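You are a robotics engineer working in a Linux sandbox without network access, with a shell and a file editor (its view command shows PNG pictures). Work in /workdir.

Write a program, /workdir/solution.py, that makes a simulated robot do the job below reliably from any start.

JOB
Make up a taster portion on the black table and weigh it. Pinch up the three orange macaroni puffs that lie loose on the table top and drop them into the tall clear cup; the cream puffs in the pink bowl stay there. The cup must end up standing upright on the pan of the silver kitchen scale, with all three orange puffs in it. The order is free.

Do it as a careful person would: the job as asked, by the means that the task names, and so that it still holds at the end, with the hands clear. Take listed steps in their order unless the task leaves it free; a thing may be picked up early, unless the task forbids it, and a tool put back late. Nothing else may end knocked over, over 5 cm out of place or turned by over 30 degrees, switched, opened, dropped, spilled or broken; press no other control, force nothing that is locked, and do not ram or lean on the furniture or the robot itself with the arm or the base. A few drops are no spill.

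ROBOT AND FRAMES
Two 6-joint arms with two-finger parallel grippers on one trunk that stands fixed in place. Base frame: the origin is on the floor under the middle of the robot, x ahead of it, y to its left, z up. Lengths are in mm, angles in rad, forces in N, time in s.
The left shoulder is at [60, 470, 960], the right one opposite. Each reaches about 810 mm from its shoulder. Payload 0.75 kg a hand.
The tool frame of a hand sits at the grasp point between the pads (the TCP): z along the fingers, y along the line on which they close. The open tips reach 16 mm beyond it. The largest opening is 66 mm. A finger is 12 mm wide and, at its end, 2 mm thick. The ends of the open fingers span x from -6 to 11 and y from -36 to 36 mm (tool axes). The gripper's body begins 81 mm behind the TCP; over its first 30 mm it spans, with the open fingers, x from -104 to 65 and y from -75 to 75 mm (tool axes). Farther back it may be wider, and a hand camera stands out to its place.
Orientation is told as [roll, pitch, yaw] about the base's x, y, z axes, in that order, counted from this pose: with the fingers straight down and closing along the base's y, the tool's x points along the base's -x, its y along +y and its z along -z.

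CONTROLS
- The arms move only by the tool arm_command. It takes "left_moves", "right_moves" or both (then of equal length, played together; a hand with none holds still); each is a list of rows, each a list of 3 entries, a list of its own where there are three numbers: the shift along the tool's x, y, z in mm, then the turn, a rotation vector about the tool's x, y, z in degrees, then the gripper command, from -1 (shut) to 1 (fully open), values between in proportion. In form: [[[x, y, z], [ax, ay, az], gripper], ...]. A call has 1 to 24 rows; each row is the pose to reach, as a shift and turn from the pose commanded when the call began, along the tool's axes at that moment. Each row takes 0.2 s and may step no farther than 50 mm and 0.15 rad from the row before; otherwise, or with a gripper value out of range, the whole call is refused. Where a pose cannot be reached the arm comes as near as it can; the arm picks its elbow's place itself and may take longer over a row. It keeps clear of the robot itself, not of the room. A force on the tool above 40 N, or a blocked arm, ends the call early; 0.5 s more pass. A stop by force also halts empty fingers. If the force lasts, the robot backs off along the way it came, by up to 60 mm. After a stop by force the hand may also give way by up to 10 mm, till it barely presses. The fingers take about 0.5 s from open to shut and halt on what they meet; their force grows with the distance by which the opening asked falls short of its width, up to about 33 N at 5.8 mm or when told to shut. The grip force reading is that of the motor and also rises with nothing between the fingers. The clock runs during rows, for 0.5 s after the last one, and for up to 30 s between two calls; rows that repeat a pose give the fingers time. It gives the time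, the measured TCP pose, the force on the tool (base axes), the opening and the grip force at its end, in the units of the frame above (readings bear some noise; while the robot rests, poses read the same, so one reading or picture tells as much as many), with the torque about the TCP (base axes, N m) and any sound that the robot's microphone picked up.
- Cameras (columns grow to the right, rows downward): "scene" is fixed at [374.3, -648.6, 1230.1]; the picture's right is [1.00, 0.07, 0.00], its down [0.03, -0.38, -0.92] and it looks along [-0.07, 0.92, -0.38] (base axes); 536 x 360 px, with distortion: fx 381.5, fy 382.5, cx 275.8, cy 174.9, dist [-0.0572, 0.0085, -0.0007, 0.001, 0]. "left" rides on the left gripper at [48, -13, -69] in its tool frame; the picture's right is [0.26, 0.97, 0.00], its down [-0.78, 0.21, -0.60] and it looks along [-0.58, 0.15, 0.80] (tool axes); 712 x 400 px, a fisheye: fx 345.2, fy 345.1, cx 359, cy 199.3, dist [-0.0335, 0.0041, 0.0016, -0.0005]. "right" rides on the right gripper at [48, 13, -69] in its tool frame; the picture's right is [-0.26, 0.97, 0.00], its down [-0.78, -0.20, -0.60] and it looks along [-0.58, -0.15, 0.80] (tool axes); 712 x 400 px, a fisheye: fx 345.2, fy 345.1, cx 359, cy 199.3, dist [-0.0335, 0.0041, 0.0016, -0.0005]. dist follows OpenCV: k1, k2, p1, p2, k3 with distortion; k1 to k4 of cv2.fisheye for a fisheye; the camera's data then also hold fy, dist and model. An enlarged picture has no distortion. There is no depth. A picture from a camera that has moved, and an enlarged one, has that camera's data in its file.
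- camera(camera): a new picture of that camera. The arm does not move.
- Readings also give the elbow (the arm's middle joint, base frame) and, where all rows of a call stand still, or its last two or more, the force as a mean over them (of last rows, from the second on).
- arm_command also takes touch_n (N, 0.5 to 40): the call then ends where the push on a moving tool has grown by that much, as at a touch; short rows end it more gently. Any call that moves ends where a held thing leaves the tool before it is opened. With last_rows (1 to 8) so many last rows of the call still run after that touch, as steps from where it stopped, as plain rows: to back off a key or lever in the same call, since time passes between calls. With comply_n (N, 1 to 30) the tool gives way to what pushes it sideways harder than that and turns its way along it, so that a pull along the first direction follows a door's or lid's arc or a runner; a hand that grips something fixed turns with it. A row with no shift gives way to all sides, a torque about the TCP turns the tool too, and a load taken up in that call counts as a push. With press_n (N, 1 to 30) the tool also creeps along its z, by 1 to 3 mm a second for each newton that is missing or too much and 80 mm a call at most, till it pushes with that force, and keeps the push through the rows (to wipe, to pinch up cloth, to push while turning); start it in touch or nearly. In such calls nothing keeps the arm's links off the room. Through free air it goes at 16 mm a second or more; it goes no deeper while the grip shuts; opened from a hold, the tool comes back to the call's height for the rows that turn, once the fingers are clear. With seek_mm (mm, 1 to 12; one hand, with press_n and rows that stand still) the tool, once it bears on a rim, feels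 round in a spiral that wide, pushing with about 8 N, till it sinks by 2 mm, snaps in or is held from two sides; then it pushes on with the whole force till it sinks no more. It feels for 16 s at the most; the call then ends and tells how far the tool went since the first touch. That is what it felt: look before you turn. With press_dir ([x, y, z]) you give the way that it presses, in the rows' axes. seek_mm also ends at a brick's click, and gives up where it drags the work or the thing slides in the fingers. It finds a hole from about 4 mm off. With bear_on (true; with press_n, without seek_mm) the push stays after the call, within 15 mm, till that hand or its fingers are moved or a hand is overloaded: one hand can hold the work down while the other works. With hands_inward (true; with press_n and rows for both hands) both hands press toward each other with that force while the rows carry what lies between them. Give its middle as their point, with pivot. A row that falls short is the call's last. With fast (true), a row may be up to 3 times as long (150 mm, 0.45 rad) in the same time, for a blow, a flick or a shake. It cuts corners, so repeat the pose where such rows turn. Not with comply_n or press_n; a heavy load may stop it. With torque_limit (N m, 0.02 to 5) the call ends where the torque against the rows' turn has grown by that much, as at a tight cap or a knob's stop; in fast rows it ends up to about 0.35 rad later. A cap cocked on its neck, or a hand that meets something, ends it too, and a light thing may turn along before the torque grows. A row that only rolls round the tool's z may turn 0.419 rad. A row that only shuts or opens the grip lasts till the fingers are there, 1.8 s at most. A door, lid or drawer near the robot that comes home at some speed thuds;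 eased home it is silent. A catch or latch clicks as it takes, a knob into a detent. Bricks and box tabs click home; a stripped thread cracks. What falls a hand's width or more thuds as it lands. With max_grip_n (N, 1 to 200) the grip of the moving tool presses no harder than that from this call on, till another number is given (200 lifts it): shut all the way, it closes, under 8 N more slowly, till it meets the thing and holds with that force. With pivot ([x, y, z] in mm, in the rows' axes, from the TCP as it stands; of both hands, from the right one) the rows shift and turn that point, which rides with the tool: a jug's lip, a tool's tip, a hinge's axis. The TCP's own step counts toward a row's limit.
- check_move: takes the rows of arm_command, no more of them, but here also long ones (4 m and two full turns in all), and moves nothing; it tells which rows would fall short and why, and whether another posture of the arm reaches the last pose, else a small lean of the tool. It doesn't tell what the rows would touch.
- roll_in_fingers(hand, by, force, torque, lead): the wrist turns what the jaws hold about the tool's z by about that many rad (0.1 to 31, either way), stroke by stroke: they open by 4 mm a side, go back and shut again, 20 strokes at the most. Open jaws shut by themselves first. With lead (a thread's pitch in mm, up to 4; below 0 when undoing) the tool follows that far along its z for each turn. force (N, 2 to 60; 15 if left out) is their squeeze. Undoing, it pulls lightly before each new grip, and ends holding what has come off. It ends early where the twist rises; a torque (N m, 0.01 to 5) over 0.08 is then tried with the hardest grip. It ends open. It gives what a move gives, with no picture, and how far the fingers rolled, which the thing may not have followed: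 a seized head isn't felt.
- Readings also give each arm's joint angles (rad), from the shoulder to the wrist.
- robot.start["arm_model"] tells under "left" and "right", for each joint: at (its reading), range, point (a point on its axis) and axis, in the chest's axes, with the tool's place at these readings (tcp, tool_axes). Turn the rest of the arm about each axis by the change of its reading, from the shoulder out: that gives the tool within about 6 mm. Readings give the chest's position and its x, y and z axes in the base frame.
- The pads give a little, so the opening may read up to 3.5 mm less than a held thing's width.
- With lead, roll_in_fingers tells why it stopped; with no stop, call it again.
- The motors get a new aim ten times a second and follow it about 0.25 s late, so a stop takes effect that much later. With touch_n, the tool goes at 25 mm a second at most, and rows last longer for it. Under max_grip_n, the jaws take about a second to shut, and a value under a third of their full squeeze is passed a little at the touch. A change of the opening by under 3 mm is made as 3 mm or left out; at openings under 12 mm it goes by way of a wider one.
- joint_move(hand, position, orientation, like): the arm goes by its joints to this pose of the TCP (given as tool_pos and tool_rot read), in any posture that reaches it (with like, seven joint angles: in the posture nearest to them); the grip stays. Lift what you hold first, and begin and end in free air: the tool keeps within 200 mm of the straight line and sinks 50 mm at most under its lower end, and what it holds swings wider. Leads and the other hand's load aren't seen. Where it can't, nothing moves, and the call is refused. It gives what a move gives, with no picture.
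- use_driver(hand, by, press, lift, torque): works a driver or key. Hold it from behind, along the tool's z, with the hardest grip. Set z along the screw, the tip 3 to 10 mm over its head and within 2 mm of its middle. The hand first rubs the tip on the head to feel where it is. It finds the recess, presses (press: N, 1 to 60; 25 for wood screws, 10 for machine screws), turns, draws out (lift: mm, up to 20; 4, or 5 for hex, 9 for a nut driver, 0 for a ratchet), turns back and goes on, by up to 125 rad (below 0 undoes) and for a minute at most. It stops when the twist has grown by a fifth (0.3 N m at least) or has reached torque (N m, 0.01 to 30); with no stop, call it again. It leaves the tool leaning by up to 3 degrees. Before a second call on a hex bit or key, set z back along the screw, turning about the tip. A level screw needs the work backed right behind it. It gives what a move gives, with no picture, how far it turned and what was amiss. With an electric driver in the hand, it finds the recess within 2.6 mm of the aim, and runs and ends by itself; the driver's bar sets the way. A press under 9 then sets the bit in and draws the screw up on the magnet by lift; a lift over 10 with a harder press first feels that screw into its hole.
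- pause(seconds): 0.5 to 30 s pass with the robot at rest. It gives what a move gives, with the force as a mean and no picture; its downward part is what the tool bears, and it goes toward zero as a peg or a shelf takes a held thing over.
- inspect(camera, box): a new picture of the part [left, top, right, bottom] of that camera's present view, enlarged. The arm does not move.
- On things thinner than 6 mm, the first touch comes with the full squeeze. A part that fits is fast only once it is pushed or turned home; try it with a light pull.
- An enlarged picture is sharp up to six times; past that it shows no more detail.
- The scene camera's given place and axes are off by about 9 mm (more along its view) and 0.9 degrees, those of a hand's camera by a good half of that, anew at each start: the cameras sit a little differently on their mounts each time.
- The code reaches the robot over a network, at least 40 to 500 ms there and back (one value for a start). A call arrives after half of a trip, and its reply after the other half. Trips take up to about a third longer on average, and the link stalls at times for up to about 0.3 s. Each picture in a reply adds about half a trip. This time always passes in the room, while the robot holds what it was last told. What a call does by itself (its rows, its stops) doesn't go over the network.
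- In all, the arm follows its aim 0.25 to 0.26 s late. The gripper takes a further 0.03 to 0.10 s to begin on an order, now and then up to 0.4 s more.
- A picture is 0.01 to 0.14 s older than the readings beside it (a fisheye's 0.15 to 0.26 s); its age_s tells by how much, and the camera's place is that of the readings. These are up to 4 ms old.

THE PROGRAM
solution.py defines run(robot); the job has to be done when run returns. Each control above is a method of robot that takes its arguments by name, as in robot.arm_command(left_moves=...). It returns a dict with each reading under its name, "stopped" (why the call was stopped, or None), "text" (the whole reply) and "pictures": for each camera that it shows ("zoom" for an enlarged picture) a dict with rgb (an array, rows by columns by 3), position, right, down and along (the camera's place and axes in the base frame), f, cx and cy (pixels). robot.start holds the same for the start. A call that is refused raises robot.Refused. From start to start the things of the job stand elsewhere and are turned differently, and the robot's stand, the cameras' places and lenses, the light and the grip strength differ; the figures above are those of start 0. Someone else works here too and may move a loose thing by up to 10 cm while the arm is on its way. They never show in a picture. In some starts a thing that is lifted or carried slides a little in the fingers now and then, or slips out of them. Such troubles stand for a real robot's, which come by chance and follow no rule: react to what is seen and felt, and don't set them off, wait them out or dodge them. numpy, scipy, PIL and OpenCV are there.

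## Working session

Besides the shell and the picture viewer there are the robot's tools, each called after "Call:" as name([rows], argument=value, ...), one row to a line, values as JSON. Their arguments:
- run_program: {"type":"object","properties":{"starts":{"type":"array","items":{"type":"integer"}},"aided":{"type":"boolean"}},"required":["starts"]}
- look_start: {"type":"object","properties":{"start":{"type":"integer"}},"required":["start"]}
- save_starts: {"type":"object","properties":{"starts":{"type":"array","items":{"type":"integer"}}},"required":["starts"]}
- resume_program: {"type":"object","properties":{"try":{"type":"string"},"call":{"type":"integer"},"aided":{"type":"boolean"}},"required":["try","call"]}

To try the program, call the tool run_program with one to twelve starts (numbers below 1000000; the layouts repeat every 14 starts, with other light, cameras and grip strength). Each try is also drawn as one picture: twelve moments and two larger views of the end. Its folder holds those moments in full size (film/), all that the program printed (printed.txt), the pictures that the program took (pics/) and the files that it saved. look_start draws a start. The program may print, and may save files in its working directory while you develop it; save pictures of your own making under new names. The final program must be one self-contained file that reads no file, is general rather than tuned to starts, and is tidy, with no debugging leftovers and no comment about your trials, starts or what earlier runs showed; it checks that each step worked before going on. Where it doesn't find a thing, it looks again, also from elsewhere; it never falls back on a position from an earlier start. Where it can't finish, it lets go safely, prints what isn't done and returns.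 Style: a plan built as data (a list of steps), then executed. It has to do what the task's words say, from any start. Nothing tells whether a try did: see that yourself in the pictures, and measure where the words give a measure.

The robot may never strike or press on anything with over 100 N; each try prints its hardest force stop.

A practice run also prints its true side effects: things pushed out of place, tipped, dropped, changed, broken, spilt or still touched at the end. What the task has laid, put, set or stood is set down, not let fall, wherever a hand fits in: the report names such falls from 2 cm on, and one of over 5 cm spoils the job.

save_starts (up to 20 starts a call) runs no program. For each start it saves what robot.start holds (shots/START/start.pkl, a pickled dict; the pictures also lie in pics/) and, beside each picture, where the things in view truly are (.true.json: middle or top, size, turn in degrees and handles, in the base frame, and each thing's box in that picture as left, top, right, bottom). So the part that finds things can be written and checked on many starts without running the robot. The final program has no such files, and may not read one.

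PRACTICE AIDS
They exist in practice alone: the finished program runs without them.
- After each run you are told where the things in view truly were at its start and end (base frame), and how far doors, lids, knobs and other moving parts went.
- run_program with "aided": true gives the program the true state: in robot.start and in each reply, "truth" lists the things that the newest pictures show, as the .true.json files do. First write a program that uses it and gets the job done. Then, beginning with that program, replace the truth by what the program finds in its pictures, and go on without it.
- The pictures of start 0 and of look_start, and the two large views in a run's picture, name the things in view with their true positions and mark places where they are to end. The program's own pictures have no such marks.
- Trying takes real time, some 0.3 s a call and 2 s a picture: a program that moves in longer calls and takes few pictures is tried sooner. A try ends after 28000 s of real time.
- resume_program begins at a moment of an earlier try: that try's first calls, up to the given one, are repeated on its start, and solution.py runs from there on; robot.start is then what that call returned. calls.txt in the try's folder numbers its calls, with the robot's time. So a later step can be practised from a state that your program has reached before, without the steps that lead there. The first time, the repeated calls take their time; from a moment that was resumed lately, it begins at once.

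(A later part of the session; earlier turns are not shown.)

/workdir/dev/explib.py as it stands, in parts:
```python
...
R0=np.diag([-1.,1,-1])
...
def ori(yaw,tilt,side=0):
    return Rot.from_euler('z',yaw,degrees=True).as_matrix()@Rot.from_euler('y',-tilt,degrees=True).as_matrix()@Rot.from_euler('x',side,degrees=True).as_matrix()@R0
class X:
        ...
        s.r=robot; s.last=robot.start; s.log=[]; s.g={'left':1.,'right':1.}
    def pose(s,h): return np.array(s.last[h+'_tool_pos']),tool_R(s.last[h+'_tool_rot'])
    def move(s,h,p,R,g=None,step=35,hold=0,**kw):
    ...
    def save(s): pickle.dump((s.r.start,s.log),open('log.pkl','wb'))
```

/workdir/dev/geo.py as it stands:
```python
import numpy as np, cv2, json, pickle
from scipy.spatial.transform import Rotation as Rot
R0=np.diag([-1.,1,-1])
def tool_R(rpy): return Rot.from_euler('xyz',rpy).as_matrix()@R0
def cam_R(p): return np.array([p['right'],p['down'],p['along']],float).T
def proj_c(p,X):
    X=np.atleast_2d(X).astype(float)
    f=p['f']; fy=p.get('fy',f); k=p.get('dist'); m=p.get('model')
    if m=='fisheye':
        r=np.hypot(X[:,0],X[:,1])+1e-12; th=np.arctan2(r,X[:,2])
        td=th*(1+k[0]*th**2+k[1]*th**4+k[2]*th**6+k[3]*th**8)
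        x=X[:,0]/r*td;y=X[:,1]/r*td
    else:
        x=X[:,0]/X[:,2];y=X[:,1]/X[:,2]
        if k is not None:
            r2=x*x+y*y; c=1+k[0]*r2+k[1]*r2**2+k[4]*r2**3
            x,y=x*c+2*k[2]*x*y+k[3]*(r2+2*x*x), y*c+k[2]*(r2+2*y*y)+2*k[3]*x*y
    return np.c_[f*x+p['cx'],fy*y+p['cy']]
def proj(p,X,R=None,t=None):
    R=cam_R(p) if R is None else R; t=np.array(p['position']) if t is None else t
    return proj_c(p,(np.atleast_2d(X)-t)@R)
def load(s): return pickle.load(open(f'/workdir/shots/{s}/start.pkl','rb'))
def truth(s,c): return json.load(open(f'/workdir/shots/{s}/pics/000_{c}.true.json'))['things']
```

Call:
run_program(starts=[7], aided=true)

```text
start 7: the program ran to its end; ended at 120 s after 90 calls; force stops 0; side effects: none; picture: runs/004_start7/film.png
truly, at the start (base frame, mm): macaroni puff middle [412.0, -122.0, 728.0], turned 83.0 degrees; clear cup middle [546.0, 87.0, 795.0], turned 79.0 degrees; macaroni puff middle [380.0, -192.0, 728.0], turned 176.0 degrees; macaroni puff middle [387.0, -58.0, 728.0], turned -15.0 degrees; kitchen scale pan top [380.0, 98.0, 738.0], turned 0.0 degrees; kitchen scale middle [380.0, 80.0, 729.0], turned 0.0 degrees; kitchen scale tare button middle [435.0, -6.0, 739.0], slid to -0.0 (shut 0.0, open 2.0); fan rotor middle [577.0, -141.0, 825.0], turned to -0.0 degrees (shut 0.0, open 360.0); fan head middle [579.0, -143.0, 822.0], turned to 42.0 degrees (shut 0.0, open 60.0); clear tub middle [344.0, 258.0, 752.0], turned -89.0 degrees; zip bag middle [314.0, 252.0, 725.0]; zip bag middle [340.0, 258.0, 725.0]; zip bag middle [294.0, 264.0, 724.0]; zip bag middle [295.0, 268.0, 726.0]; zip bag middle [345.0, 270.0, 727.0]; zip bag middle [382.0, 273.0, 725.0]
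truly, at the end (base frame, mm): macaroni puff middle [412.0, -122.0, 728.0], turned 83.0 degrees; clear cup middle [546.0, 87.0, 795.0], turned 79.0 degrees; macaroni puff middle [380.0, -192.0, 728.0], turned 176.0 degrees; macaroni puff middle [387.0, -58.0, 728.0], turned -15.0 degrees; kitchen scale pan top [380.0, 98.0, 738.0], turned 0.0 degrees; kitchen scale tare button middle [435.0, -6.0, 739.0], slid to -0.0 (shut 0.0, open 2.0); kitchen scale middle [380.0, 80.0, 729.0], turned 0.0 degrees; snack bag middle [366.0, 630.0, 944.0], turned 88.0 degrees; fan rotor middle [577.0, -141.0, 825.0], turned to -0.0 degrees (shut 0.0, open 360.0); fan head middle [579.0, -143.0, 822.0], turned to 42.0 degrees (shut 0.0, open 60.0); snack bag middle [363.0, 653.0, 895.0], turned -34.0 degrees; clear tub middle [344.0, 258.0, 752.0], turned -89.0 degrees; pink bowl middle [338.0, 470.0, 764.0], turned -90.0 degrees; snack bag middle [304.0, 716.0, 928.0], turned -65.0 degrees; snack bag middle [320.0, 660.0, 863.0], turned 144.0 degrees; snack bag middle [415.0, 677.0, 931.0], turned -115.0 degrees
truly, parts that move: kitchen scale tare button slides from 0 (shut) to 2 (open) mm: -0 at the start, -0 to -0 on the way, -0 at the end; fan rotor turns from 0 (shut) to 360 (open) degrees: -0 at the start, -0 to -0 on the way, -0 at the end; fan head turns from 0 (shut) to 60 (open) degrees: 42 at the start, 42 to 42 on the way, 42 at the end; box front flap turns from 0 (shut) to 170 (open) degrees: -0 at the start, -0 to -0 on the way, -0 at the end
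 66.0 0.0 None []
right t 72.0 goal [ 300. -120.  950.] err [ -0.2   2.8 -10.9] [-1.49  0.98 -0.16] F [9.2, 15.3, 0.1] w 66.0 0.0 None []
right t 73.0 goal [ 299.8 -117.2  939.1] err [0. 0. 0.] [0. 0. 0.] F [9.2, 14.8, -0.2] w 66.0 0.1 None []
right t 76.4 goal [350. -50. 950.] err [-2.  -1.8 11.6] [ 1.26 -0.88 -0.12] F [-12.1, -15.7, -5.0] w 66.0 0.1 None []
right t 77.5 goal [348.  -51.8 961.6] err [0. 0. 0.] [0. 0. 0.] F [-12.5, -16.0, -4.3] w 66.0 0.1 None []
right t 80.2 goal [350. -50. 950.] err [  1.5  -0.1 -13.6] [-1.34  0.83  0.22] F [10.8, 15.3, 0.0] w 66.0 0.0 None []
right t 81.3 goal [351.5 -50.1 936.4] err [0. 0. 0.] [0. 0. 0.] F [11.9, 16.2, -0.2] w 66.0 0.0 None []
right t 84.6 goal [350. -50. 950.] err [-1.5  0.6 14. ] [ 1.46 -0.72  0.28] F [-15.1, -20.0, -5.4] w 66.0 0.0 None []
right t 85.6 goal [348.5 -49.4 964. ] err [0. 0. 0.] [0. 0. 0.] F [-15.4, -20.6, -5.8] w 66.0 0.1 None []
right t 89.1 goal [350. -50. 950.] err [  0.8  -0.5 -15.8] [-1.81  1.26 -0.72] F [14.9, 20.6, 1.5] w 66.0 0.1 None []
right t 90.1 goal [350.8 -50.5 934.2] err [0. 0. 0.] [0. 0. 0.] F [15.1, 20.4, 2.2] w 66.0 0.1 None []
right t 94.2 goal [350. -80. 870.] err [1.6 0.7 1. ] [ 0.66 -0.59  0.08] F [8.2, 13.6, -4.0] w 66.0 0.1 None []
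right t 95.2 goal [351.6 -79.3 871. ] err [0. 0. 0.] [0. 0. 0.] F [7.9, 13.5, -3.6] w 66.0 0.1 None []
right t 98.8 goal [ 350.   50. 1000.] err [-4.9 -3.5 13.6] [ 0.58 -0.56  0.19] F [-7.2, -11.8, -1.0] w 66.0 0.0 None []
right t 99.8 goal [ 345.1   46.5 1013.6] err [0. 0. 0.] [0. 0. 0.] F [-6.9, -11.0, -2.0] w 66.0 0.0 None []
right t 104.2 goal [ 300.  -70. 1050.] err [0.8 1.8 2.1] [ 0.63 -0.29  0.23] F [-10.6, -17.0, -8.6] w 66.0 0.1 None []
right t 105.4 goal [ 300.8  -68.2 1052.1] err [0. 0. 0.] [0. 0. 0.] F [-10.2, -16.8, -8.8] w 66.0 0.0 None []
right t 108.5 goal [360.  20. 950.] err [0.8 0.  3.5] [ 0.03 -0.15 -0.44] F [0.6, 3.5, 5.9] w 66.0 0.1 None []
right t 110.8 goal [360.  20. 820.] err [ 0.2  2.5 -0.2] [ 0.25 -0.04  0.22] F [2.0, 4.1, 4.6] w 66.0 0.1 None []
right t 112.8 goal [360.  20. 820.] err [-0.7 -0.1 -3.6] [-0.24  0.17  0.23] F [-1.3, -0.1, 3.5] w 43.0 0.0 None []
right t 115.0 goal [360.  20. 820.] err [-0.8 -1.2 -4.2] [-0.58  0.28 -0.21] F [4.8, 7.9, 2.3] w 23.0 0.0 None []
right t 117.1 goal [360.  20. 820.] err [-0.3 -1.6 -4.4] [-0.52  0.36 -0.17] F [6.9, 11.6, -0.1] w 0.0 25.9 None []
right t 120.2 goal [ 360.   20. 1000.] err [  1.   -4.4 -13.9] [-0.82  0.64 -0.09] F [0.0, -0.8, -7.3] w 66.0 0.1 None []
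```

```bash
cd /workdir; ls runs/004_start7 runs/004_start7/pics | head -30; grep '^left t' runs/004_start7/printed.txt | cut -c1-140 | head -40; python3 - <<'E'
import pickle
from PIL import Image
st,log=pickle.load(open('runs/004_start7/log.pkl','rb'))
print(len(log),log[0][2]['text'][:300])
L=[l for l in log if l[0]=='left']
ids=[2,3,4,5,10,11,12,13]
M=Image.new('RGB',(1424,1600))
for i,k in enumerate(ids): M.paste(Image.fromarray(L[k][2]['pictures']['left']['rgb']),(712*(i%2),400*(i//2)))
M.save('/tmp/a.png')
E
```

```text
runs/004_start7:
calls.txt
film
film.png
log.pkl
pics
printed.txt
solution.py

runs/004_start7/pics:
000_left.json
000_left.png
000_right.json
000_right.png
000_scene.json
000_scene.png
006_left.json
006_left.png
010_left.json
010_left.png
015_left.json
015_left.png
020_left.json
020_left.png
024_left.json
024_left.png
029_left.json
029_left.png
034_left.json
034_left.png
left t 3.3 goal [ 300.   80. 1050.] err [ 0.4 -0.6  0.5] [ 0.52  0.29 -0.  ] F [8.2, -12.7, 8.3] w 66.0 0.1 None []
left t 4.4 goal [ 300.4   79.4 1050.5] err [ 0.1 -0.1 -2.8] [ 0.11  0.11 -0.  ] F [9.2, -14.9, 8.6] w 66.0 0.1 None []
left t 5.4 goal [ 300.5   79.3 1047.7] err [0. 0. 0.] [0. 0. 0.] F [8.2, -14.2, 8.3] w 66.0 0.0 None []
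left t 7.4 goal [ 300.   20. 1000.] err [-1.1  4.4  6.9] [-0.17 -0.11  0.17] F [-11.2, 21.4, -7.5] w 66.0 0.0 None []
left t 8.5 goal [ 298.9   24.4 1006.9] err [ 0.3 -0.5  0. ] [0. 0. 0.] F [-10.6, 22.5, -6.1] w 66.0 0.0 None []
left t 9.5 goal [ 299.2   23.9 1006.9] err [0. 0. 0.] [0. 0. 0.] F [-11.4, 21.4, -7.7] w 66.0 0.1 None []
left t 11.8 goal [ 380.   50. 1000.] err [-1.1 -2.4 -0.8] [-0.73 -0.24 -0.03] F [-16.9, 23.2, -10.2] w 66.0 0.0 None []
left t 12.9 goal [378.9  47.6 999.2] err [ 0.5 -0.3 -0.2] [-0.02  0.08 -0.06] F [-18.2, 22.9, -10.2] w 66.0 0.1 None []
left t 14.0 goal [379.4  47.3 999. ] err [0. 0. 0.] [0. 0. 0.] F [-18.3, 23.2, -10.0] w 66.0 0.0 None []
left t 15.7 goal [ 380.   50. 1000.] err [ 0.  -2.  -0.6] [-5.88 -9.91 -0.28] F [-8.7, 10.6, -2.4] w 66.0 0.2 None []
left t 16.7 goal [380.   48.  999.4] err [-0.1 -0.1  0.3] [0. 0. 0.] F [-8.1, 9.3, -2.7] w 66.0 0.1 None []
left t 17.8 goal [379.9  47.9 999.7] err [0. 0. 0.] [0. 0. 0.] F [-7.9, 9.8, -1.5] w 66.0 0.1 None []
left t 20.2 goal [ 380.   50. 1000.] err [  1.2  -1.4 -14.8] [1.15 1.46 0.3 ] F [13.3, -18.7, 3.9] w 66.0 0.1 None []
left t 21.3 goal [381.2  48.6 985.2] err [ 0.2  0.3 -0.4] [ 0.04 -0.15 -0.08] F [14.0, -19.9, 3.6] w 66.0 0.0 None []
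left t 22.3 goal [381.4  48.9 984.8] err [0. 0. 0.] [0. 0. 0.] F [14.0, -20.4, 3.8] w 66.0 0.2 None []
left t 25.2 goal [410.  80. 980.] err [-2.   2.6 14.2] [-1.42 -1.19  0.43] F [-18.0, 19.7, -8.8] w 66.0 0.0 None []
left t 26.3 goal [408.   82.6 994.2] err [0.3 0.3 0.1] [ 0.11  0.02 -0.29] F [-15.8, 17.6, -8.3] w 66.0 0.0 None []
left t 27.4 goal [408.3  82.9 994.3] err [0. 0. 0.] [0. 0. 0.] F [-15.8, 17.0, -7.1] w 66.0 0.0 None []
left t 31.9 goal [410.  80. 980.] err [ 0.3 -1.2  0.3] [ 0.06 -0.1  -0.21] F [-16.9, 19.5, -7.9] w 66.0 0.1 None []
left t 33.0 goal [410.3  78.8 980.3] err [ 0.   0.  -0.4] [0.09 0.18 0.11] F [-19.0, 21.1, -8.0] w 66.0 0.1 None []
left t 34.1 goal [410.3  78.8 979.9] err [0. 0. 0.] [0. 0. 0.] F [-19.3, 20.4, -7.9] w 66.0 0.0 None []
left t 36.4 goal [340.   0. 950.] err [ 0.6 -0.6 -2. ] [-0.    0.1   0.57] F [5.0, -10.2, 5.6] w 66.0 0.0 None []
left t 37.4 goal [ 3.406e+02 -6.000e-01  9.480e+02] err [ 0.3 -0.1  0.1] [ 0.   -0.23 -0.17] F [5.7, -11.6, 6.2] w 66.0 0.0 None []
left t 38.5 goal [ 3.409e+02 -7.000e-01  9.481e+02] err [0. 0. 0.] [0. 0. 0.] F [6.2, -11.6, 5.2] w 66.0 0.0 None []
left t 40.8 goal [430.  20. 980.] err [ -1.8  -1.2 -16.2] [ 1.31  1.06 -0.09] F [13.2, -20.6, 2.3] w 66.0 0.0 None []
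left t 41.8 goal [428.2  18.8 963.8] err [0.5 0.3 0.2] [-0.22 -0.07 -0.25] F [13.3, -20.9, 2.1] w 66.0 0.1 None []
left t 42.9 goal [428.7  19.1 964. ] err [0. 0. 0.] [0. 0. 0.] F [13.6, -21.0, 2.4] w 66.0 0.1 None []
left t 45.8 goal [ 300.   80. 1050.] err [ 2.7  1.3 -0.5] [ 0.51 -0.52 -0.51] F [1.4, -1.4, -6.9] w 66.0 0.2 None []
left t 46.8 goal [ 302.7   81.3 1049.5] err [-0.6  0.2  1.1] [-0.11  0.    0.23] F [2.1, -0.8, -6.3] w 66.0 0.0 None []
left t 47.9 goal [ 302.1   81.5 1050.6] err [0. 0. 0.] [0. 0. 0.] F [1.6, -0.6, -5.8] w 66.0 0.0 None []
left t 50.0 goal [350.  90. 950.] err [-1.9 -2.5 20.3] [-1.83 -1.09  0.21] F [1.2, -5.2, 7.2] w 66.0 0.0 None []
left t 52.5 goal [350.  90. 830.] err [ 0.1 -1.  -1.2] [-0.4   0.29  0.29] F [2.4, -4.6, 4.2] w 66.0 0.0 None []
left t 54.5 goal [350.  90. 830.] err [ 0.2  0.7 -2.2] [0.   0.17 0.  ] F [0.2, -0.2, 3.8] w 43.0 0.1 None []
left t 56.6 goal [350.  90. 830.] err [ 0.4  1.  -2.2] [ 0.17 -0.   -0.17] F [-1.1, 3.3, 1.7] w 23.0 0.1 None []
left t 58.7 goal [350.  90. 830.] err [-1.1  0.9 -2.2] [ 0.52  0.11 -0.12] F [1.3, -2.7, 0.4] w 0.0 26.4 None []
left t 61.4 goal [ 350.   90. 1050.] err [  0.4  -1.6 -15.3] [ 1.38  1.03 -0.01] F [-2.3, 3.8, -9.2] w 66.0 0.0 None []
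left t 64.3 goal [ 250  400 1080] err [0.4 3.  6. ] [-2.  -0.8  0.1] F [10.0, -4.2, 7.0] w 66.0 0.1 None []
28 taken
```

View /tmp/a.png

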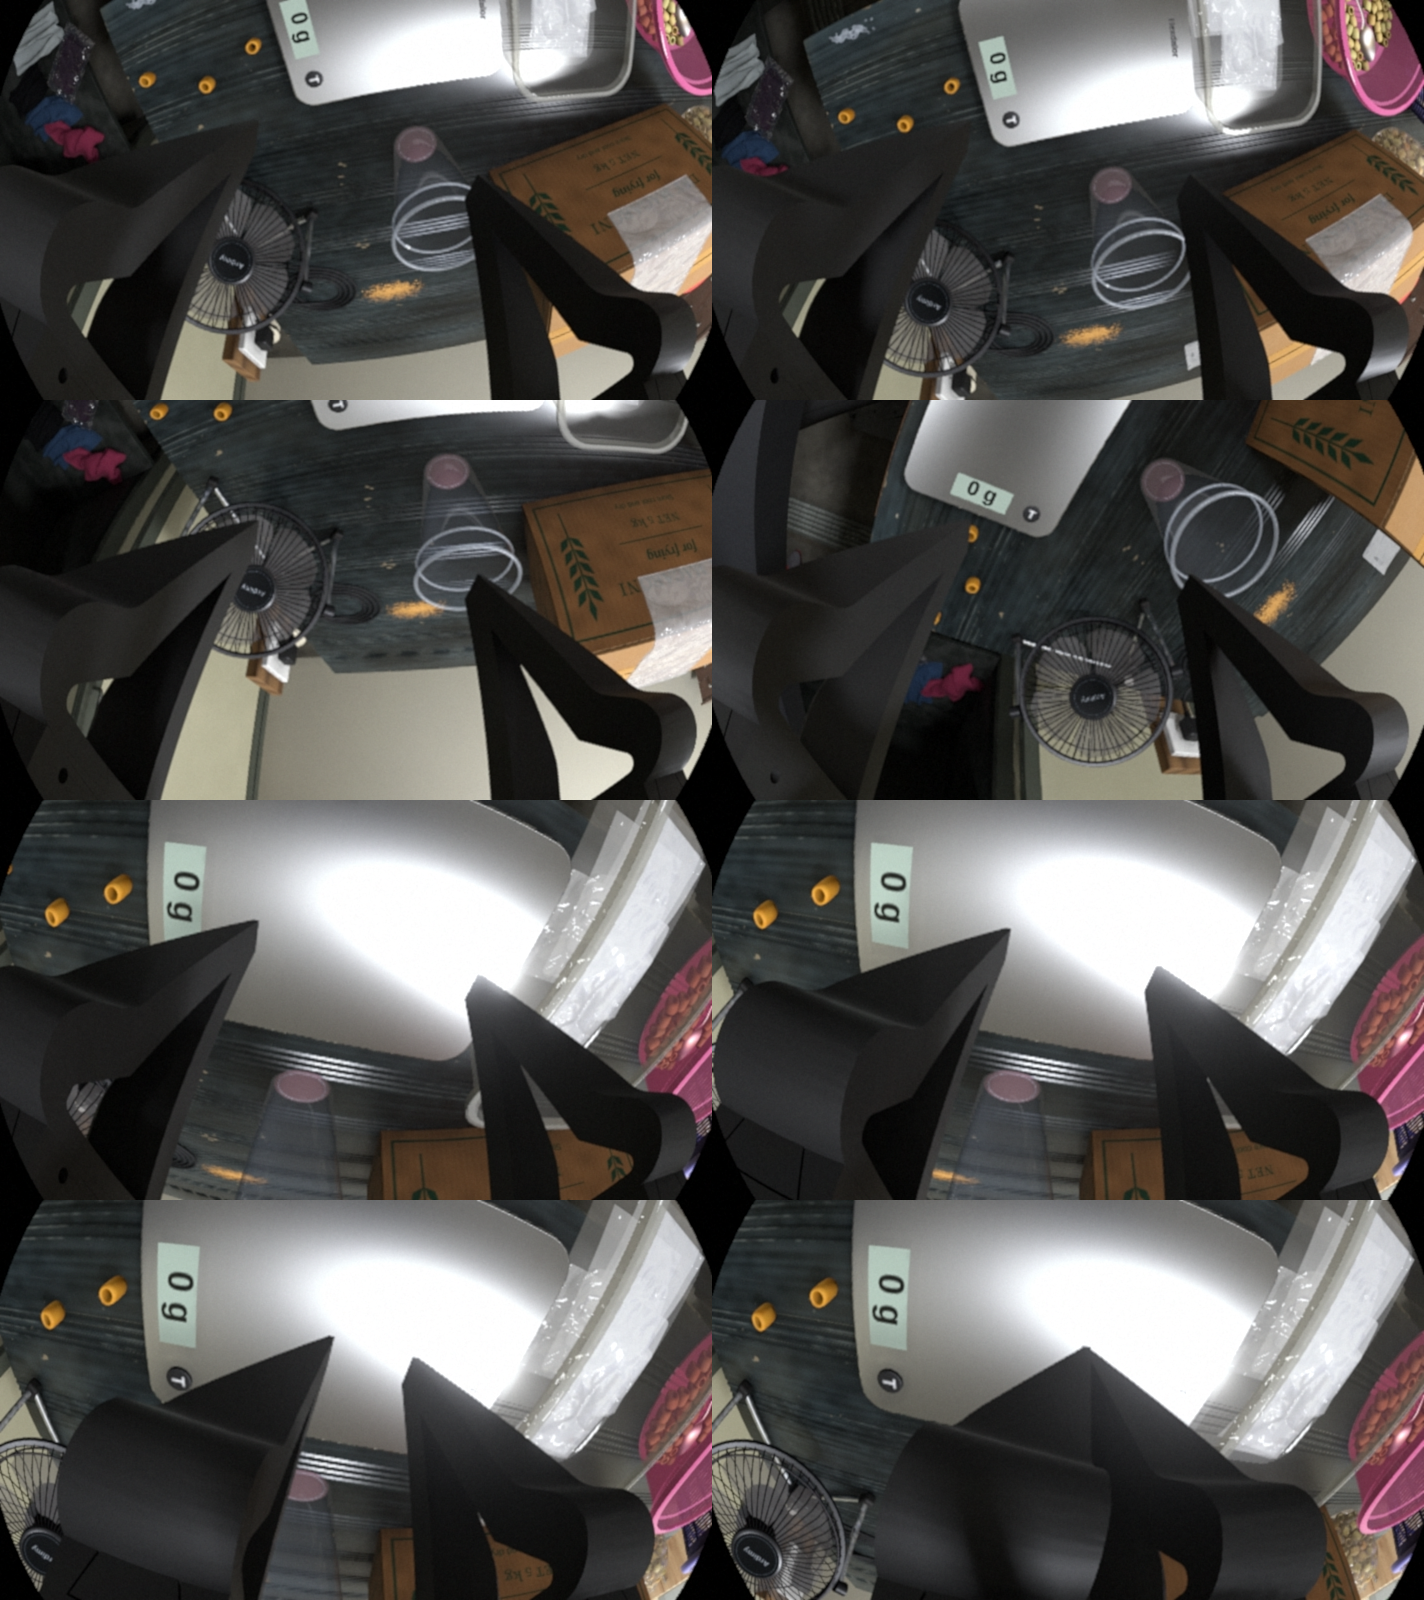

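```bash
cd /workdir; ls runs/004_start7/film; head -8 runs/004_start7/calls.txt | cut -c1-200; python3 - <<'E'
import pickle
from PIL import Image
st,log=pickle.load(open('runs/004_start7/log.pkl','rb'))
print([t for t in log[5][2]['truth'] if t['name'] in ('clear cup','macaroni puff')])
L=[l for l in log if l[0]=='left']
M=Image.new('RGB',(1500,1150))
M.paste(Image.fromarray(L[5][2]['pictures']['left']['rgb']).crop((415,45,590,215)).resize((700,680),Image.BICUBIC),(0,0))
M.paste(Image.open('shots/4/pics/000_scene.png').crop((140,0,440,170)).resize((800,453),Image.BICUBIC),(700,0))
M.paste(Image.open('shots/1/pics/000_scene.png').crop((170,0,400,140)).resize((690,420),Image.BICUBIC),(0,700))
M.paste(Image.fromarray(log[-1][2]['pictures']['scene']['rgb']).crop((136,0,536,340)).resize((800,680),Image.BICUBIC),(700,460))
M.save('/tmp/a.png')
E
```

```text
00_0s.png
01_12s.png
02_25s.png
03_37s.png
04_48s.png
05_61s.png
06_68s.png
07_80s.png
08_94s.png
09_105s.png
10_117s.png
11_120s.png
1 2.1 s arm_command
2 3.3 s arm_command
3 4.4 s arm_command
4 5.4 s arm_command
5 5.8 s camera
6 7.4 s arm_command
7 8.5 s arm_command
8 9.5 s arm_command
[{'name': 'macaroni puff', 'centre': [412.0, -122.0, 728.0], 'size': [15.0, 15.0, 16.0], 'yaw': 83.0, 'tilt': 0, 'foot_top_z': [720.0, 736.0]}, {'name': 'clear cup', 'centre': [546.0, 87.0, 795.0], 'size': [87.0, 85.0, 150.0], 'yaw': 79.0, 'tilt': 0, 'foot_top_z': [720.0, 870.0]}, {'name': 'macaroni puff', 'centre': [380.0, -192.0, 728.0], 'size': [15.0, 15.0, 16.0], 'yaw': 176.0, 'tilt': 0, 'foot_top_z': [720.0, 736.0]}, {'name': 'macaroni puff', 'centre': [387.0, -58.0, 728.0], 'size': [15.0, 15.0, 16.0], 'yaw': -15.0, 'tilt': 0, 'foot_top_z': [720.0, 736.0]}]
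```

View /tmp/a.png

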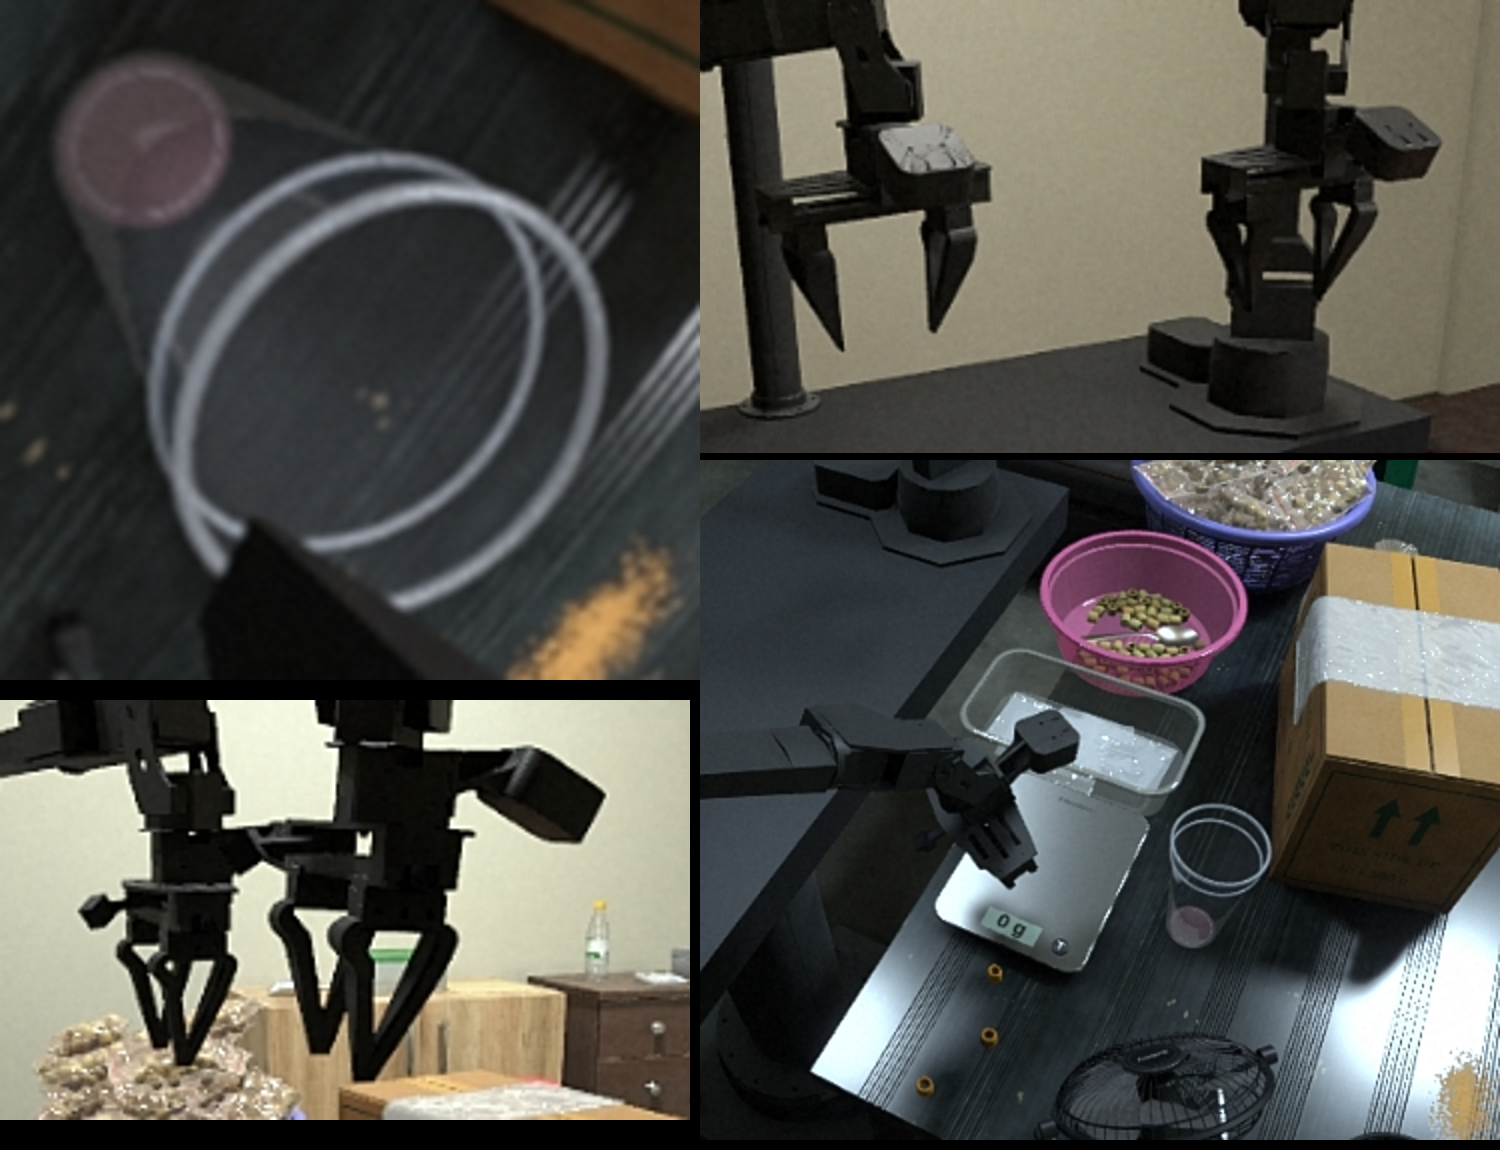

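```bash
cd /workdir/dev; cat >> geo.py <<'E'
def rays(p,uv):
    uv=np.atleast_2d(uv).astype(float)
    x=(uv[:,0]-p['cx'])/p['f']; y=(uv[:,1]-p['cy'])/p.get('fy',p['f']); k=p.get('dist')
    if p.get('model')=='fisheye':
        td=np.hypot(x,y)+1e-12; th=td.copy()
        for _ in range(8): th=td/(1+k[0]*th**2+k[1]*th**4+k[2]*th**6+k[3]*th**8)
        return np.c_[x/td*np.sin(th),y/td*np.sin(th),np.cos(th)]
    if k is not None:
        q=cv2.undistortPoints(np.c_[x,y][:,None,:],np.eye(3),np.array(k,float))[:,0]; x,y=q.T
    v=np.c_[x,y,np.ones_like(x)]; return v/np.linalg.norm(v,axis=1)[:,None]
E
cat > ba.py <<'E'
from geo import *
import sys
from scipy.optimize import least_squares
from scipy.sparse import lil_matrix
np.set_printoptions(precision=2,suppress=True,linewidth=200)
def marks(p,truth):
    """pixel observations of true landmarks, matched near their predicted place"""
    rgb=p['rgb'].astype(np.float32); r,g,b=cv2.GaussianBlur(rgb,(0,0),0.7).transpose(2,0,1)
    o=((r-b)/(r+b+20)>0.33)&(r>g*1.15)&(g>r*0.45)&(r>50)
    n,lab,st,c=cv2.connectedComponentsWithStats(o.astype(np.uint8))
    C=[];A=[]
    for i in range(1,n):
        if st[i,4]<30 or st[i,4]>4000 or st[i,0]==0 or st[i,1]==0: continue
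        h=cv2.convexHull(np.argwhere(lab==i)[:,::-1].astype(np.int32)); m=cv2.moments(h)
        if m['m00']>0: C.append([m['m10']/m['m00'],m['m01']/m['m00']]); A.append(m['m00'])
    out=[]
    if not C: return out
    C=np.array(C);A=np.array(A)
    P=np.array([t['centre'] for t in truth if t['name']=='macaroni puff'])
    U=proj(p,P); d=np.linalg.norm(P-p['position'],axis=1); ea=270*(p['f']/d)**2
    best=None
    for i in range(len(P)):
        for j in range(len(C)):
            sh=C[j]-U[i]
            if np.linalg.norm(sh)>50: continue
            m=[]
            for k in range(len(P)):
                e=np.linalg.norm(C-U[k]-sh,axis=1); l=e.argmin()
                if e[l]<12 and 0.65<A[l]/ea[k]<1.4: m.append((P[k],C[l]))
            sc=len(m)-np.linalg.norm(sh)/100
            if best is None or sc>best[0]: best=(sc,m)
    return best[1] if best else []
def run(path):
    st,log=pickle.load(open(path,'rb'))
    V=[(h,dict(st)) for h in('left','right')]+[(h,d) for h,t,d in log if h!='scene']
    P=[d['pictures'][h] for h,d in V]
    sift=cv2.SIFT_create(contrastThreshold=0.012); F=[]
    for p in P:
        g=cv2.cvtColor(p['rgb'],cv2.COLOR_RGB2GRAY); g=(255*(g/255.)**0.6).astype(np.uint8)
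        k,de=sift.detectAndCompute(cv2.resize(g,None,fx=2,fy=2,interpolation=cv2.INTER_CUBIC),None)
        uv=(np.array([x.pt for x in k])-0.25-0.5)/2; de=np.sqrt(de/de.sum(1,keepdims=True))
        F.append((uv,de,rays(p,uv)))
    pairs=[]; bf=cv2.BFMatcher()
    for i in range(len(P)):
        for j in range(i+1,len(P)):
            bl=np.linalg.norm(P[i]['position']-P[j]['position'])
            if bl>330 or bl<15: continue
            m=[a for a,b in bf.knnMatch(F[i][1],F[j][1],k=2) if a.distance<0.72*b.distance]
            m=[a for a in m if np.linalg.norm(F[i][0][a.queryIdx]-F[j][0][a.trainIdx])>3]
            if len(m)<15: continue
            a=F[i][2][[x.queryIdx for x in m]]; b=F[j][2][[x.trainIdx for x in m]]
            E,ok=cv2.findEssentialMat(a[:,:2]/a[:,2:],b[:,:2]/b[:,2:],np.eye(3),cv2.RANSAC,0.999,1.2/345)
            ok=ok[:,0]>0
            if ok.sum()<15: continue
            idx=np.flatnonzero(ok); np.random.seed(0); idx=np.random.permutation(idx)[:80]
            pairs.append((i,j,a[idx],b[idx]))
    M=[marks(p,st['truth']) for p in P]
    R_=[cam_R(p) for p in P]; R_=[Rot.from_matrix(r).as_matrix() for r in R_]; T_=np.array([p['position'] for p in P])
    def pose(x):
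        x=x.reshape(-1,6); return Rot.from_rotvec(x[:,:3]/300).as_matrix()@np.array(R_),T_+x[:,3:]
    def res(x):
        R,T=pose(x); out=[]
        for i,j,a,b in pairs:
            A=a@R[i].T;B=b@R[j].T;t=T[j]-T[i];t/=np.linalg.norm(t)
            na=np.cross(t,A);nb=np.cross(t,B)
            out.append(345*(na*B).sum(1)/np.sqrt((na**2).sum(1)+(nb**2).sum(1)))
        for i,m in enumerate(M):
            for X,u in m: out.append(2*(proj(P[i],X,R[i],T[i])[0]-u))
        out.append(x/100)
        return np.concatenate(out)
    S=lil_matrix((len(res(np.zeros(6*len(P)))),6*len(P)));k=0
    for i,j,a,b in pairs: S[k:k+len(a),6*i:6*i+6]=1;S[k:k+len(a),6*j:6*j+6]=1;k+=len(a)
    for i,m in enumerate(M):
        if m: S[k:k+2*len(m),6*i:6*i+6]=1;k+=2*len(m)
    for i in range(6*len(P)): S[k+i,i]=1
    from scipy.optimize._numdiff import approx_derivative,group_columns
    S=S.tocsr();G=group_columns(S); x=np.zeros(6*len(P))
    for c in [30,20,10,5,3,2,1,1,.7,.7,.7,.7,.7,.7,.7]:
        r=res(x);J=approx_derivative(res,x,method='2-point',abs_step=1e-3,sparsity=(S,G)).toarray();w=1/(1+(r/c)**2)
        x=x-np.linalg.solve(J.T@(J*w[:,None]),J.T@(w*r))
    r=res(x);print(len(pairs),'pairs; median res',np.median(abs(r)))
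    R,T=pose(x); out=[]
    for i,(h,d) in enumerate(V):
        Rt=tool_R(d[h+'_tool_rot']);pt=np.array(d[h+'_tool_pos']);D=R[i]@R_[i].T
        tcp=T[i]+D@(pt-T_[i]); w=np.degrees(Rot.from_matrix(D).as_rotvec())
        e=[np.linalg.norm(proj(P[i],X,R[i],T[i])[0]-u) for X,u in M[i]]
        print(h[0],pt.round(),'q',np.array(d[h+'_joint angles'])[[0,1,3,4,5,6]],'dtcp',(tcp-pt).round(1),'rot',w.round(1),'tool',(Rt.T@w).round(1),sum(i in p[:2] for p in pairs),np.round(e,1))
        out.append((h,d,R[i],T[i]))
    pickle.dump((st,out),open(path.replace('log.pkl','ba.pkl'),'wb'))
if __name__=='__main__':
    for p in sys.argv[1:]: run(p)
E
time python3 ba.py ../runs/004_start7/log.pkl
```

```text
202 pairs; median res 0.18709602911926454
l [ 280.   76. 1086.] q [1.06 0.36 0.98 0.   1.81 1.06] dtcp [ 3.6 -6.1 -0.5] rot [ 0.9 -3.9  4.4] tool [-0.9 -3.9 -4.5] 17 [0.1 0.1 0.1]
r [ 306. -179. 1111.] q [0.87 0.1  1.28 0.   1.78 0.87] dtcp [ 3.2 10.1 -4.3] rot [-0.8 -1.8  0.6] tool [ 0.8 -1.8 -0.6] 12 [0.1 0.2]
l [ 300.   79. 1048.] q [1.02 0.36 1.11 0.   1.68 1.02] dtcp [ 3.5 -5.9 -0.9] rot [ 1.1 -4.   3.8] tool [-1.1 -3.9 -3.8] 20 [0.2 0.2 0.3]
l [ 299.   24. 1007.] q [1.08 0.54 0.96 0.   1.64 1.08] dtcp [ 2.  -7.6 -1.2] rot [ 0.9 -4.   3.7] tool [-0.9 -4.  -3.7] 24 [0.2 0.2 0.2]
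l [379.  47. 999.] q [0.92 0.65 0.79 0.01 1.68 0.4 ] dtcp [-0.3 -5.9 -2.3] rot [ 1.7 -3.8  3.9] tool [-3.4 -2.5 -3.9] 20 [0.1 0.2 0.2]
l [ 380.   48. 1000.] q [0.9  0.94 0.26 0.07 2.08 0.4 ] dtcp [-1.9 -6.9 -3.7] rot [ 2.3 -3.9  5.2] tool [-3.1 -2.2 -5.7] 20 [0.2 0.  0.1]
l [381.  49. 985.] q [ 0.97  0.41  1.28 -0.15  1.17  0.49] dtcp [-1.8 -7.8  0.4] rot [ 0.  -3.2  2.3] tool [-2.2 -2.7 -1.7] 24 [0.  0.1]
l [408.  83. 994.] q [ 0.84  0.58  0.93  0.    1.6  -0.56] dtcp [-0.2 -1.8 -2.1] rot [ 2.  -3.7  3.6] tool [-4.1  1.4 -3.5] 16 [0.2]
l [410.  79. 980.] q [0.84 0.64 0.89 0.   1.62 1.36] dtcp [ 2.7 -7.5 -2.7] rot [ 2.  -3.9  3.5] tool [ 0.3 -4.4 -3.5] 14 []
l [341.  -1. 948.] q [ 1.12  0.63  1.03 -0.24  1.37  1.16] dtcp [ -0.6 -10.4   2.2] rot [-0.6 -4.   2.4] tool [-0.  -4.  -2.5] 20 []
l [429.  19. 964.] q [ 0.96  0.51  1.23 -0.25  0.95  0.53] dtcp [-4.5 -9.9  1.5] rot [-0.6 -2.5  1.5] tool [-1.4 -2.5 -1. ] 16 []
l [ 302.   82. 1051.] q [ 1.02  0.35  1.12 -0.01  1.67  1.01] dtcp [ 3.1 -6.3 -0.9] rot [ 1.1 -4.   3.8] tool [-1.1 -4.  -3.8] 18 [0.2 0.1 0.1]
l [350.  89. 829.] q [0.92 0.59 1.49 0.01 1.06 0.92] dtcp [-0.8 -8.1 -2.3] rot [ 1.1 -3.3  1. ] tool [-1.  -3.3 -1. ] 9 [0.1 0.2]
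l [350.  91. 828.] q [0.92 0.59 1.49 0.   1.06 0.92] dtcp [-0.6 -8.3 -1.9] rot [ 1.1 -3.1  1. ] tool [-1.1 -3.1 -1. ] 5 [0.  0.1]
l [350.  91. 828.] q [ 0.92  0.59  1.49 -0.    1.06  0.92] dtcp [ 0.2 -8.  -2.3] rot [ 0.9 -2.7  1. ] tool [-0.9 -2.7 -1. ] 9 [0.1 0.1]
l [349.  91. 828.] q [ 0.92  0.59  1.49 -0.    1.06  0.92] dtcp [ 0.4 -7.9 -2.4] rot [ 0.8 -2.7  0.9] tool [-0.8 -2.7 -1. ] 5 [0.2 0.1]
r [ 299.  -73. 1055.] q [ 1.03  0.37  1.08 -0.01  1.69  1.03] dtcp [ 2.3  9.8 -4.9] rot [-0.4 -1.9  0.7] tool [ 0.4 -1.9 -0.7] 14 [0.2 0.1 0. ]
r [ 300. -117.  939.] q [0.97 0.3  1.57 0.   1.3  0.98] dtcp [ 1.4  7.4 -4.3] rot [-0.5 -1.7  1.5] tool [ 0.5 -1.8 -1.5] 11 [0.2 0.2 0.1]
r [348. -52. 962.] q [0.97 0.53 1.13 0.   1.46 0.27] dtcp [-0.7  7.  -5.7] rot [-0.4 -1.8  1.1] tool [ 1.4 -1.1 -1.2] 25 [0.1 0.1]
r [352. -50. 936.] q [ 1.    0.37  1.51 -0.12  0.96  0.36] dtcp [-2.2  7.7 -4.7] rot [-0.4 -2.   1.7] tool [ 1.  -1.3 -2.1] 20 []
r [348. -49. 964.] q [0.94 0.95 0.4  0.1  2.11 0.27] dtcp [-1.4  6.8 -6.5] rot [-0.2 -1.5  0.4] tool [ 1.2 -1.  -0. ] 16 [0.1 0.1]
r [351. -50. 934.] q [ 0.96  0.61  1.09  0.    1.48 -0.42] dtcp [-1.1  4.3 -5.7] rot [-0.3 -1.6  1.2] tool [ 1.6  0.  -1.1] 12 [0.1]
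r [352. -79. 871.] q [ 1.04  0.38  1.78 -0.45  0.68  1.  ] dtcp [-4.9  8.8 -3.6] rot [-0.3 -2.   2.4] tool [-0.1 -1.8 -2.6] 5 [0.3 0.2 0.1]
r [ 345.   46. 1014.] q [ 1.07  0.34  1.47 -0.04  0.54  0.04] dtcp [-3.6  7.8 -3.9] rot [-0.2 -2.1  1.4] tool [ 0.3 -0.9 -2.3] 17 []
r [ 301.  -68. 1052.] q [1.03 0.39 1.06 0.   1.68 1.03] dtcp [ 2.4 10.3 -4.6] rot [-0.5 -1.8  0.7] tool [ 0.5 -1.8 -0.8] 15 [0.3 0.1]
r [360.  22. 820.] q [ 1.03  0.72  1.33 -0.03  0.74  0.08] dtcp [-4.   6.3 -4.9] rot [-0.4 -1.8  1.7] tool [ 1.  -0.7 -2.2] 8 []
r [359.  20. 816.] q [ 1.03  0.72  1.34 -0.03  0.74  0.09] dtcp [-3.   5.8 -5.8] rot [-0.2 -1.6  1.8] tool [ 0.8 -0.7 -2.2] 5 []
r [359.  19. 816.] q [ 1.03  0.72  1.34 -0.04  0.74  0.1 ] dtcp [-3.4  5.6 -4.9] rot [-0.2 -1.6  1.9] tool [ 0.8 -0.7 -2.2] 5 []
r [360.  18. 816.] q [ 1.03  0.72  1.35 -0.04  0.74  0.09] dtcp [-4.8  6.  -5.5] rot [-0.3 -2.4  1.7] tool [ 1.5 -1.2 -2.3] 2 []
real	3m15.524s
user	6m4.750s
sys	0m1.070s
```

```bash
cd /workdir/dev; cat > kin.py <<'E'
from geo import *
J=[0,1,3,4,5,6]
class Kin:
    def __init__(s,st,h):
        m=st['arm_model'][h]; c=np.array(st['chest position']); A=np.array(st['chest axes']).T
        s.at=np.array(m['at'])[J]; s.pt=np.array(m['point'])[J]@A.T+c; s.ax=np.array(m['axis'])[J]@A.T
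        s.ax/=np.linalg.norm(s.ax,axis=1)[:,None]
        s.tcp=A@np.array(m['tcp'])+c; s.R=Rot.from_matrix(A@np.array(m['tool_axes']).T).as_matrix()
    def fk(s,q):
        R=np.eye(3);t=np.zeros(3);ax=[];pt=[]
        for i in range(6):
            ax.append(R@s.ax[i]);pt.append(R@s.pt[i]+t)
            r=Rot.from_rotvec(s.ax[i]*(q[i]-s.at[i])).as_matrix()
            t=t+R@(s.pt[i]-r@s.pt[i]);R=R@r
        return R@s.tcp+t,R@s.R,np.array(ax),np.array(pt)
E
cat > fit1.py <<'E'
from kin import *
import sys
from scipy.optimize import least_squares
np.set_printoptions(precision=2,suppress=True,linewidth=200)
st,out=pickle.load(open(sys.argv[1],'rb'))
for h in['left','right']:
    K=Kin(st,h); D=[o for o in out if o[0]==h]
    print(h,'fk err',np.array([K.fk(np.array(d[h+'_joint angles'])[J])[0]-d[h+'_tool_pos'] for _,d,_,_ in D]).std(0))
    def res(x,flex):
        r=[]
        for _,d,R,T in D:
            q=np.array(d[h+'_joint angles'])[J]; p0,R0_,ax,pt=K.fk(q)
            dq=np.radians(x[:6]).copy()
            if flex:
                com=pt[4]*0.6+0.4*p0
                g=np.array([np.cross(com-pt[i],[0,0,-1])@ax[i] for i in range(6)])/500
                dq[[1,2,4]]+=np.radians(x[12:15])*g[[1,2,4]]
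            p,Rt,_,_=K.fk(q+dq)
            pic=d['pictures'][h]; Rm=tool_R(d[h+'_tool_rot']); pm=np.array(d[h+'_tool_pos'])
            c=Rm.T@(pic['position']-pm); A=Rm.T@cam_R(pic)
            p=p+(pm-p0); Rt=Rt@R0_.T@Rm
            Tc=p+Rt@(c+x[6:9]); Rc=Rt@Rot.from_rotvec(np.radians(x[9:12])).as_matrix()@A
            r.append(np.r_[T-Tc,3*np.degrees(Rot.from_matrix(R@Rc.T).as_rotvec())])
        return np.array(r)
    for flex in(0,1):
        f=least_squares(lambda x:np.r_[res(x,flex).ravel(),x[:6]/5,x[6:9]/8,x[9:12],x[12:]/10],np.zeros(15),loss='soft_l1')
        print(f.x); r=res(f.x,flex); r[:,3:]/=3; print(r.std(0))
    print(np.c_[r,[d[h+'_ft_force'] for _,d,_,_ in D]].round(1))
E
python3 fit1.py ../runs/004_start7/ba.pkl
```

```text
left fk err [0.25 0.21 0.3 ]
[ 1.6   0.31 -0.07 -4.43 -1.25  4.87  1.77 -3.54 -0.69  0.17  0.42 -0.12  0.    0.    0.  ]
[0.66 0.49 0.58 0.17 0.23 0.12]
[ 1.6  -0.33 -0.05 -4.43 -1.27  4.87  1.74 -3.66 -0.51  0.16  0.43 -0.11  0.6   0.05 -0.81]
[0.69 0.43 0.49 0.16 0.24 0.12]
[[  1.2   0.8   0.7   0.1   0.1   0.1  -0.1  -0.7  -0.6]
 [  0.9   0.8   0.4   0.1   0.1   0.    8.2 -14.2   8.3]
 [  0.6  -0.1   0.5   0.1  -0.    0.1 -11.4  21.4  -7.7]
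 [ -0.1  -0.1  -0.1  -0.   -0.1   0.1 -18.3  23.2 -10. ]
 [ -0.1  -0.2  -0.1  -0.   -0.1   0.2  -7.9   9.8  -1.5]
 [ -0.4   0.2  -0.6  -0.1  -0.1  -0.   14.  -20.4   3.8]
 [  0.1   0.3  -0.3  -0.3  -0.    0.  -15.8  17.   -7.1]
 [ -1.3  -0.3  -0.9   0.3  -0.1  -0.  -19.3  20.4  -7.9]
 [ -0.4  -0.5   0.9   0.   -0.1   0.1   6.2 -11.6   5.2]
 [ -0.3   0.3   0.2  -0.1  -0.    0.   13.6 -21.    2.4]
 [  0.4   0.4   0.1   0.1   0.    0.1   1.6  -0.6  -5.8]
 [ -1.1  -0.5  -0.6  -0.1   0.   -0.2   2.4  -4.6   4.2]
 [ -0.8  -0.7  -0.1  -0.1   0.2  -0.2   0.2  -0.2   3.8]
 [  0.5  -0.1  -0.1  -0.2   0.6  -0.2  -1.1   3.3   1.7]
 [  0.6   0.1  -0.1  -0.3   0.6  -0.2   1.3  -2.7   0.4]]
right fk err [0.26 0.28 0.36]
[ 0.71  1.05 -0.52 -1.68 -1.13 -0.22  1.64  3.38 -0.83  0.09 -0.14 -0.05  0.    0.    0.  ]
[1.05 0.74 0.64 0.08 0.27 0.08]
[ 0.74  1.88 -0.16 -1.72 -1.1  -0.19  1.96  3.04 -1.53  0.03 -0.13 -0.04 -0.7  -0.83 -0.84]
[1.01 0.63 0.48 0.1  0.28 0.06]
[[ -1.5   0.8  -0.2   0.   -0.1  -0.1   0.1  -0.1   0.3]
 [  0.3   0.2   0.    0.   -0.   -0.1  -9.1 -17.   -9.9]
 [ -0.5  -1.1   0.8   0.1  -0.   -0.    9.2  14.8  -0.2]
 [ -0.3   0.1  -0.3   0.    0.1  -0.  -12.5 -16.   -4.3]
 [ -0.6  -0.2  -0.7  -0.   -0.2   0.   11.9  16.2  -0.2]
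 [  0.3   0.3   0.6   0.2   0.2  -0.1 -15.4 -20.6  -5.8]
 [ -0.3   0.1  -0.2   0.1   0.2  -0.   15.1  20.4   2.2]
 [ -1.7  -1.4  -0.2   0.   -0.7   0.1   7.9  13.5  -3.6]
 [  1.3   0.3  -0.1  -0.1  -0.1   0.   -6.9 -11.   -2. ]
 [  0.6   0.7   0.5  -0.1   0.1  -0.  -10.2 -16.8  -8.8]
 [  0.5   0.9   0.6  -0.2  -0.   -0.1   2.    4.1   4.6]
 [  1.7   0.1  -0.3  -0.1   0.2   0.   -1.3  -0.1   3.5]
 [  1.3  -0.1   0.7  -0.1   0.1   0.    4.8   7.9   2.3]
 [ -1.1   0.5  -0.6  -0.1  -0.7  -0.1   6.9  11.6  -0.1]]
```

```bash
cd /workdir; cat > /tmp/body.py <<'E'
def run(robot):
    rng=np.random.default_rng(1); log=[]
    def jm(h,p,R):
        r=robot.joint_move(hand=h,position=list(map(float,p)),orientation=Rot.from_matrix(R@R0).as_euler('xyz').tolist())
        log.append((h,'jm',np.array(p,float),R,r)); return np.array(p,float),R
    def mv(h,c,p,R,step,hold,tag='mv',**kw):
        d=c[1].T@(p-c[0]); w=Rot.from_matrix(c[1].T@R).as_rotvec()
        n=int(max(1,np.ceil(np.linalg.norm(d)/step),np.ceil(np.linalg.norm(w)/(0.12*step/40))));n=min(n,24-hold)
        rows=[[(d*i/n).tolist(),np.degrees(w*i/n).tolist(),1.] for i in list(range(1,n+1))+[n]*hold]
        r=robot.arm_command(**{h+'_moves':rows},**kw); log.append((h,tag,p,R,r))
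        if r['stopped']: print(r['stopped'])
        return p,R
    jm('left',[300,400,1080],ori(-20,0))
    print(log[-1][-1]['text'])
    for h,c0,yaw,tilt in[('right',[340,-130,880],20,25),('right',[370,110,960],60,50),('left',[480,120,970],-35,25),('left',[360,130,920],-35,25)]:
        if h=='left' and c0[0]==480: jm('right',[300,-350,1080],ori(20,0))
        c0=np.array(c0,float); c=jm(h,c0+[0,0,60],ori(yaw,tilt))
        for k in range(16):
            s=[30,30,10,10][k%4]
            c=mv(h,c,c0+rng.uniform(-s,s,3),Rot.from_rotvec(rng.uniform(-s,s,3)/250).as_matrix()@ori(yaw,tilt),[30,10][k%2],[0,2][(k//2)%2])
            if k%4==0: r=robot.pause(seconds=1.0); log.append((h,'pause',c[0],c[1],r))
        for dz in [20,10,0,-2,-4,-6,-8,-10,-12,-10,-8,-4,0,4,8,12,14]:
            c=mv(h,c,c0+[0,0,dz],ori(yaw,tilt),10,1,'z')
    pickle.dump((robot.start,log),open('log.pkl','wb'))
E
cat dev/explib.py /tmp/body.py > solution.py
```

```text
(no output)
```

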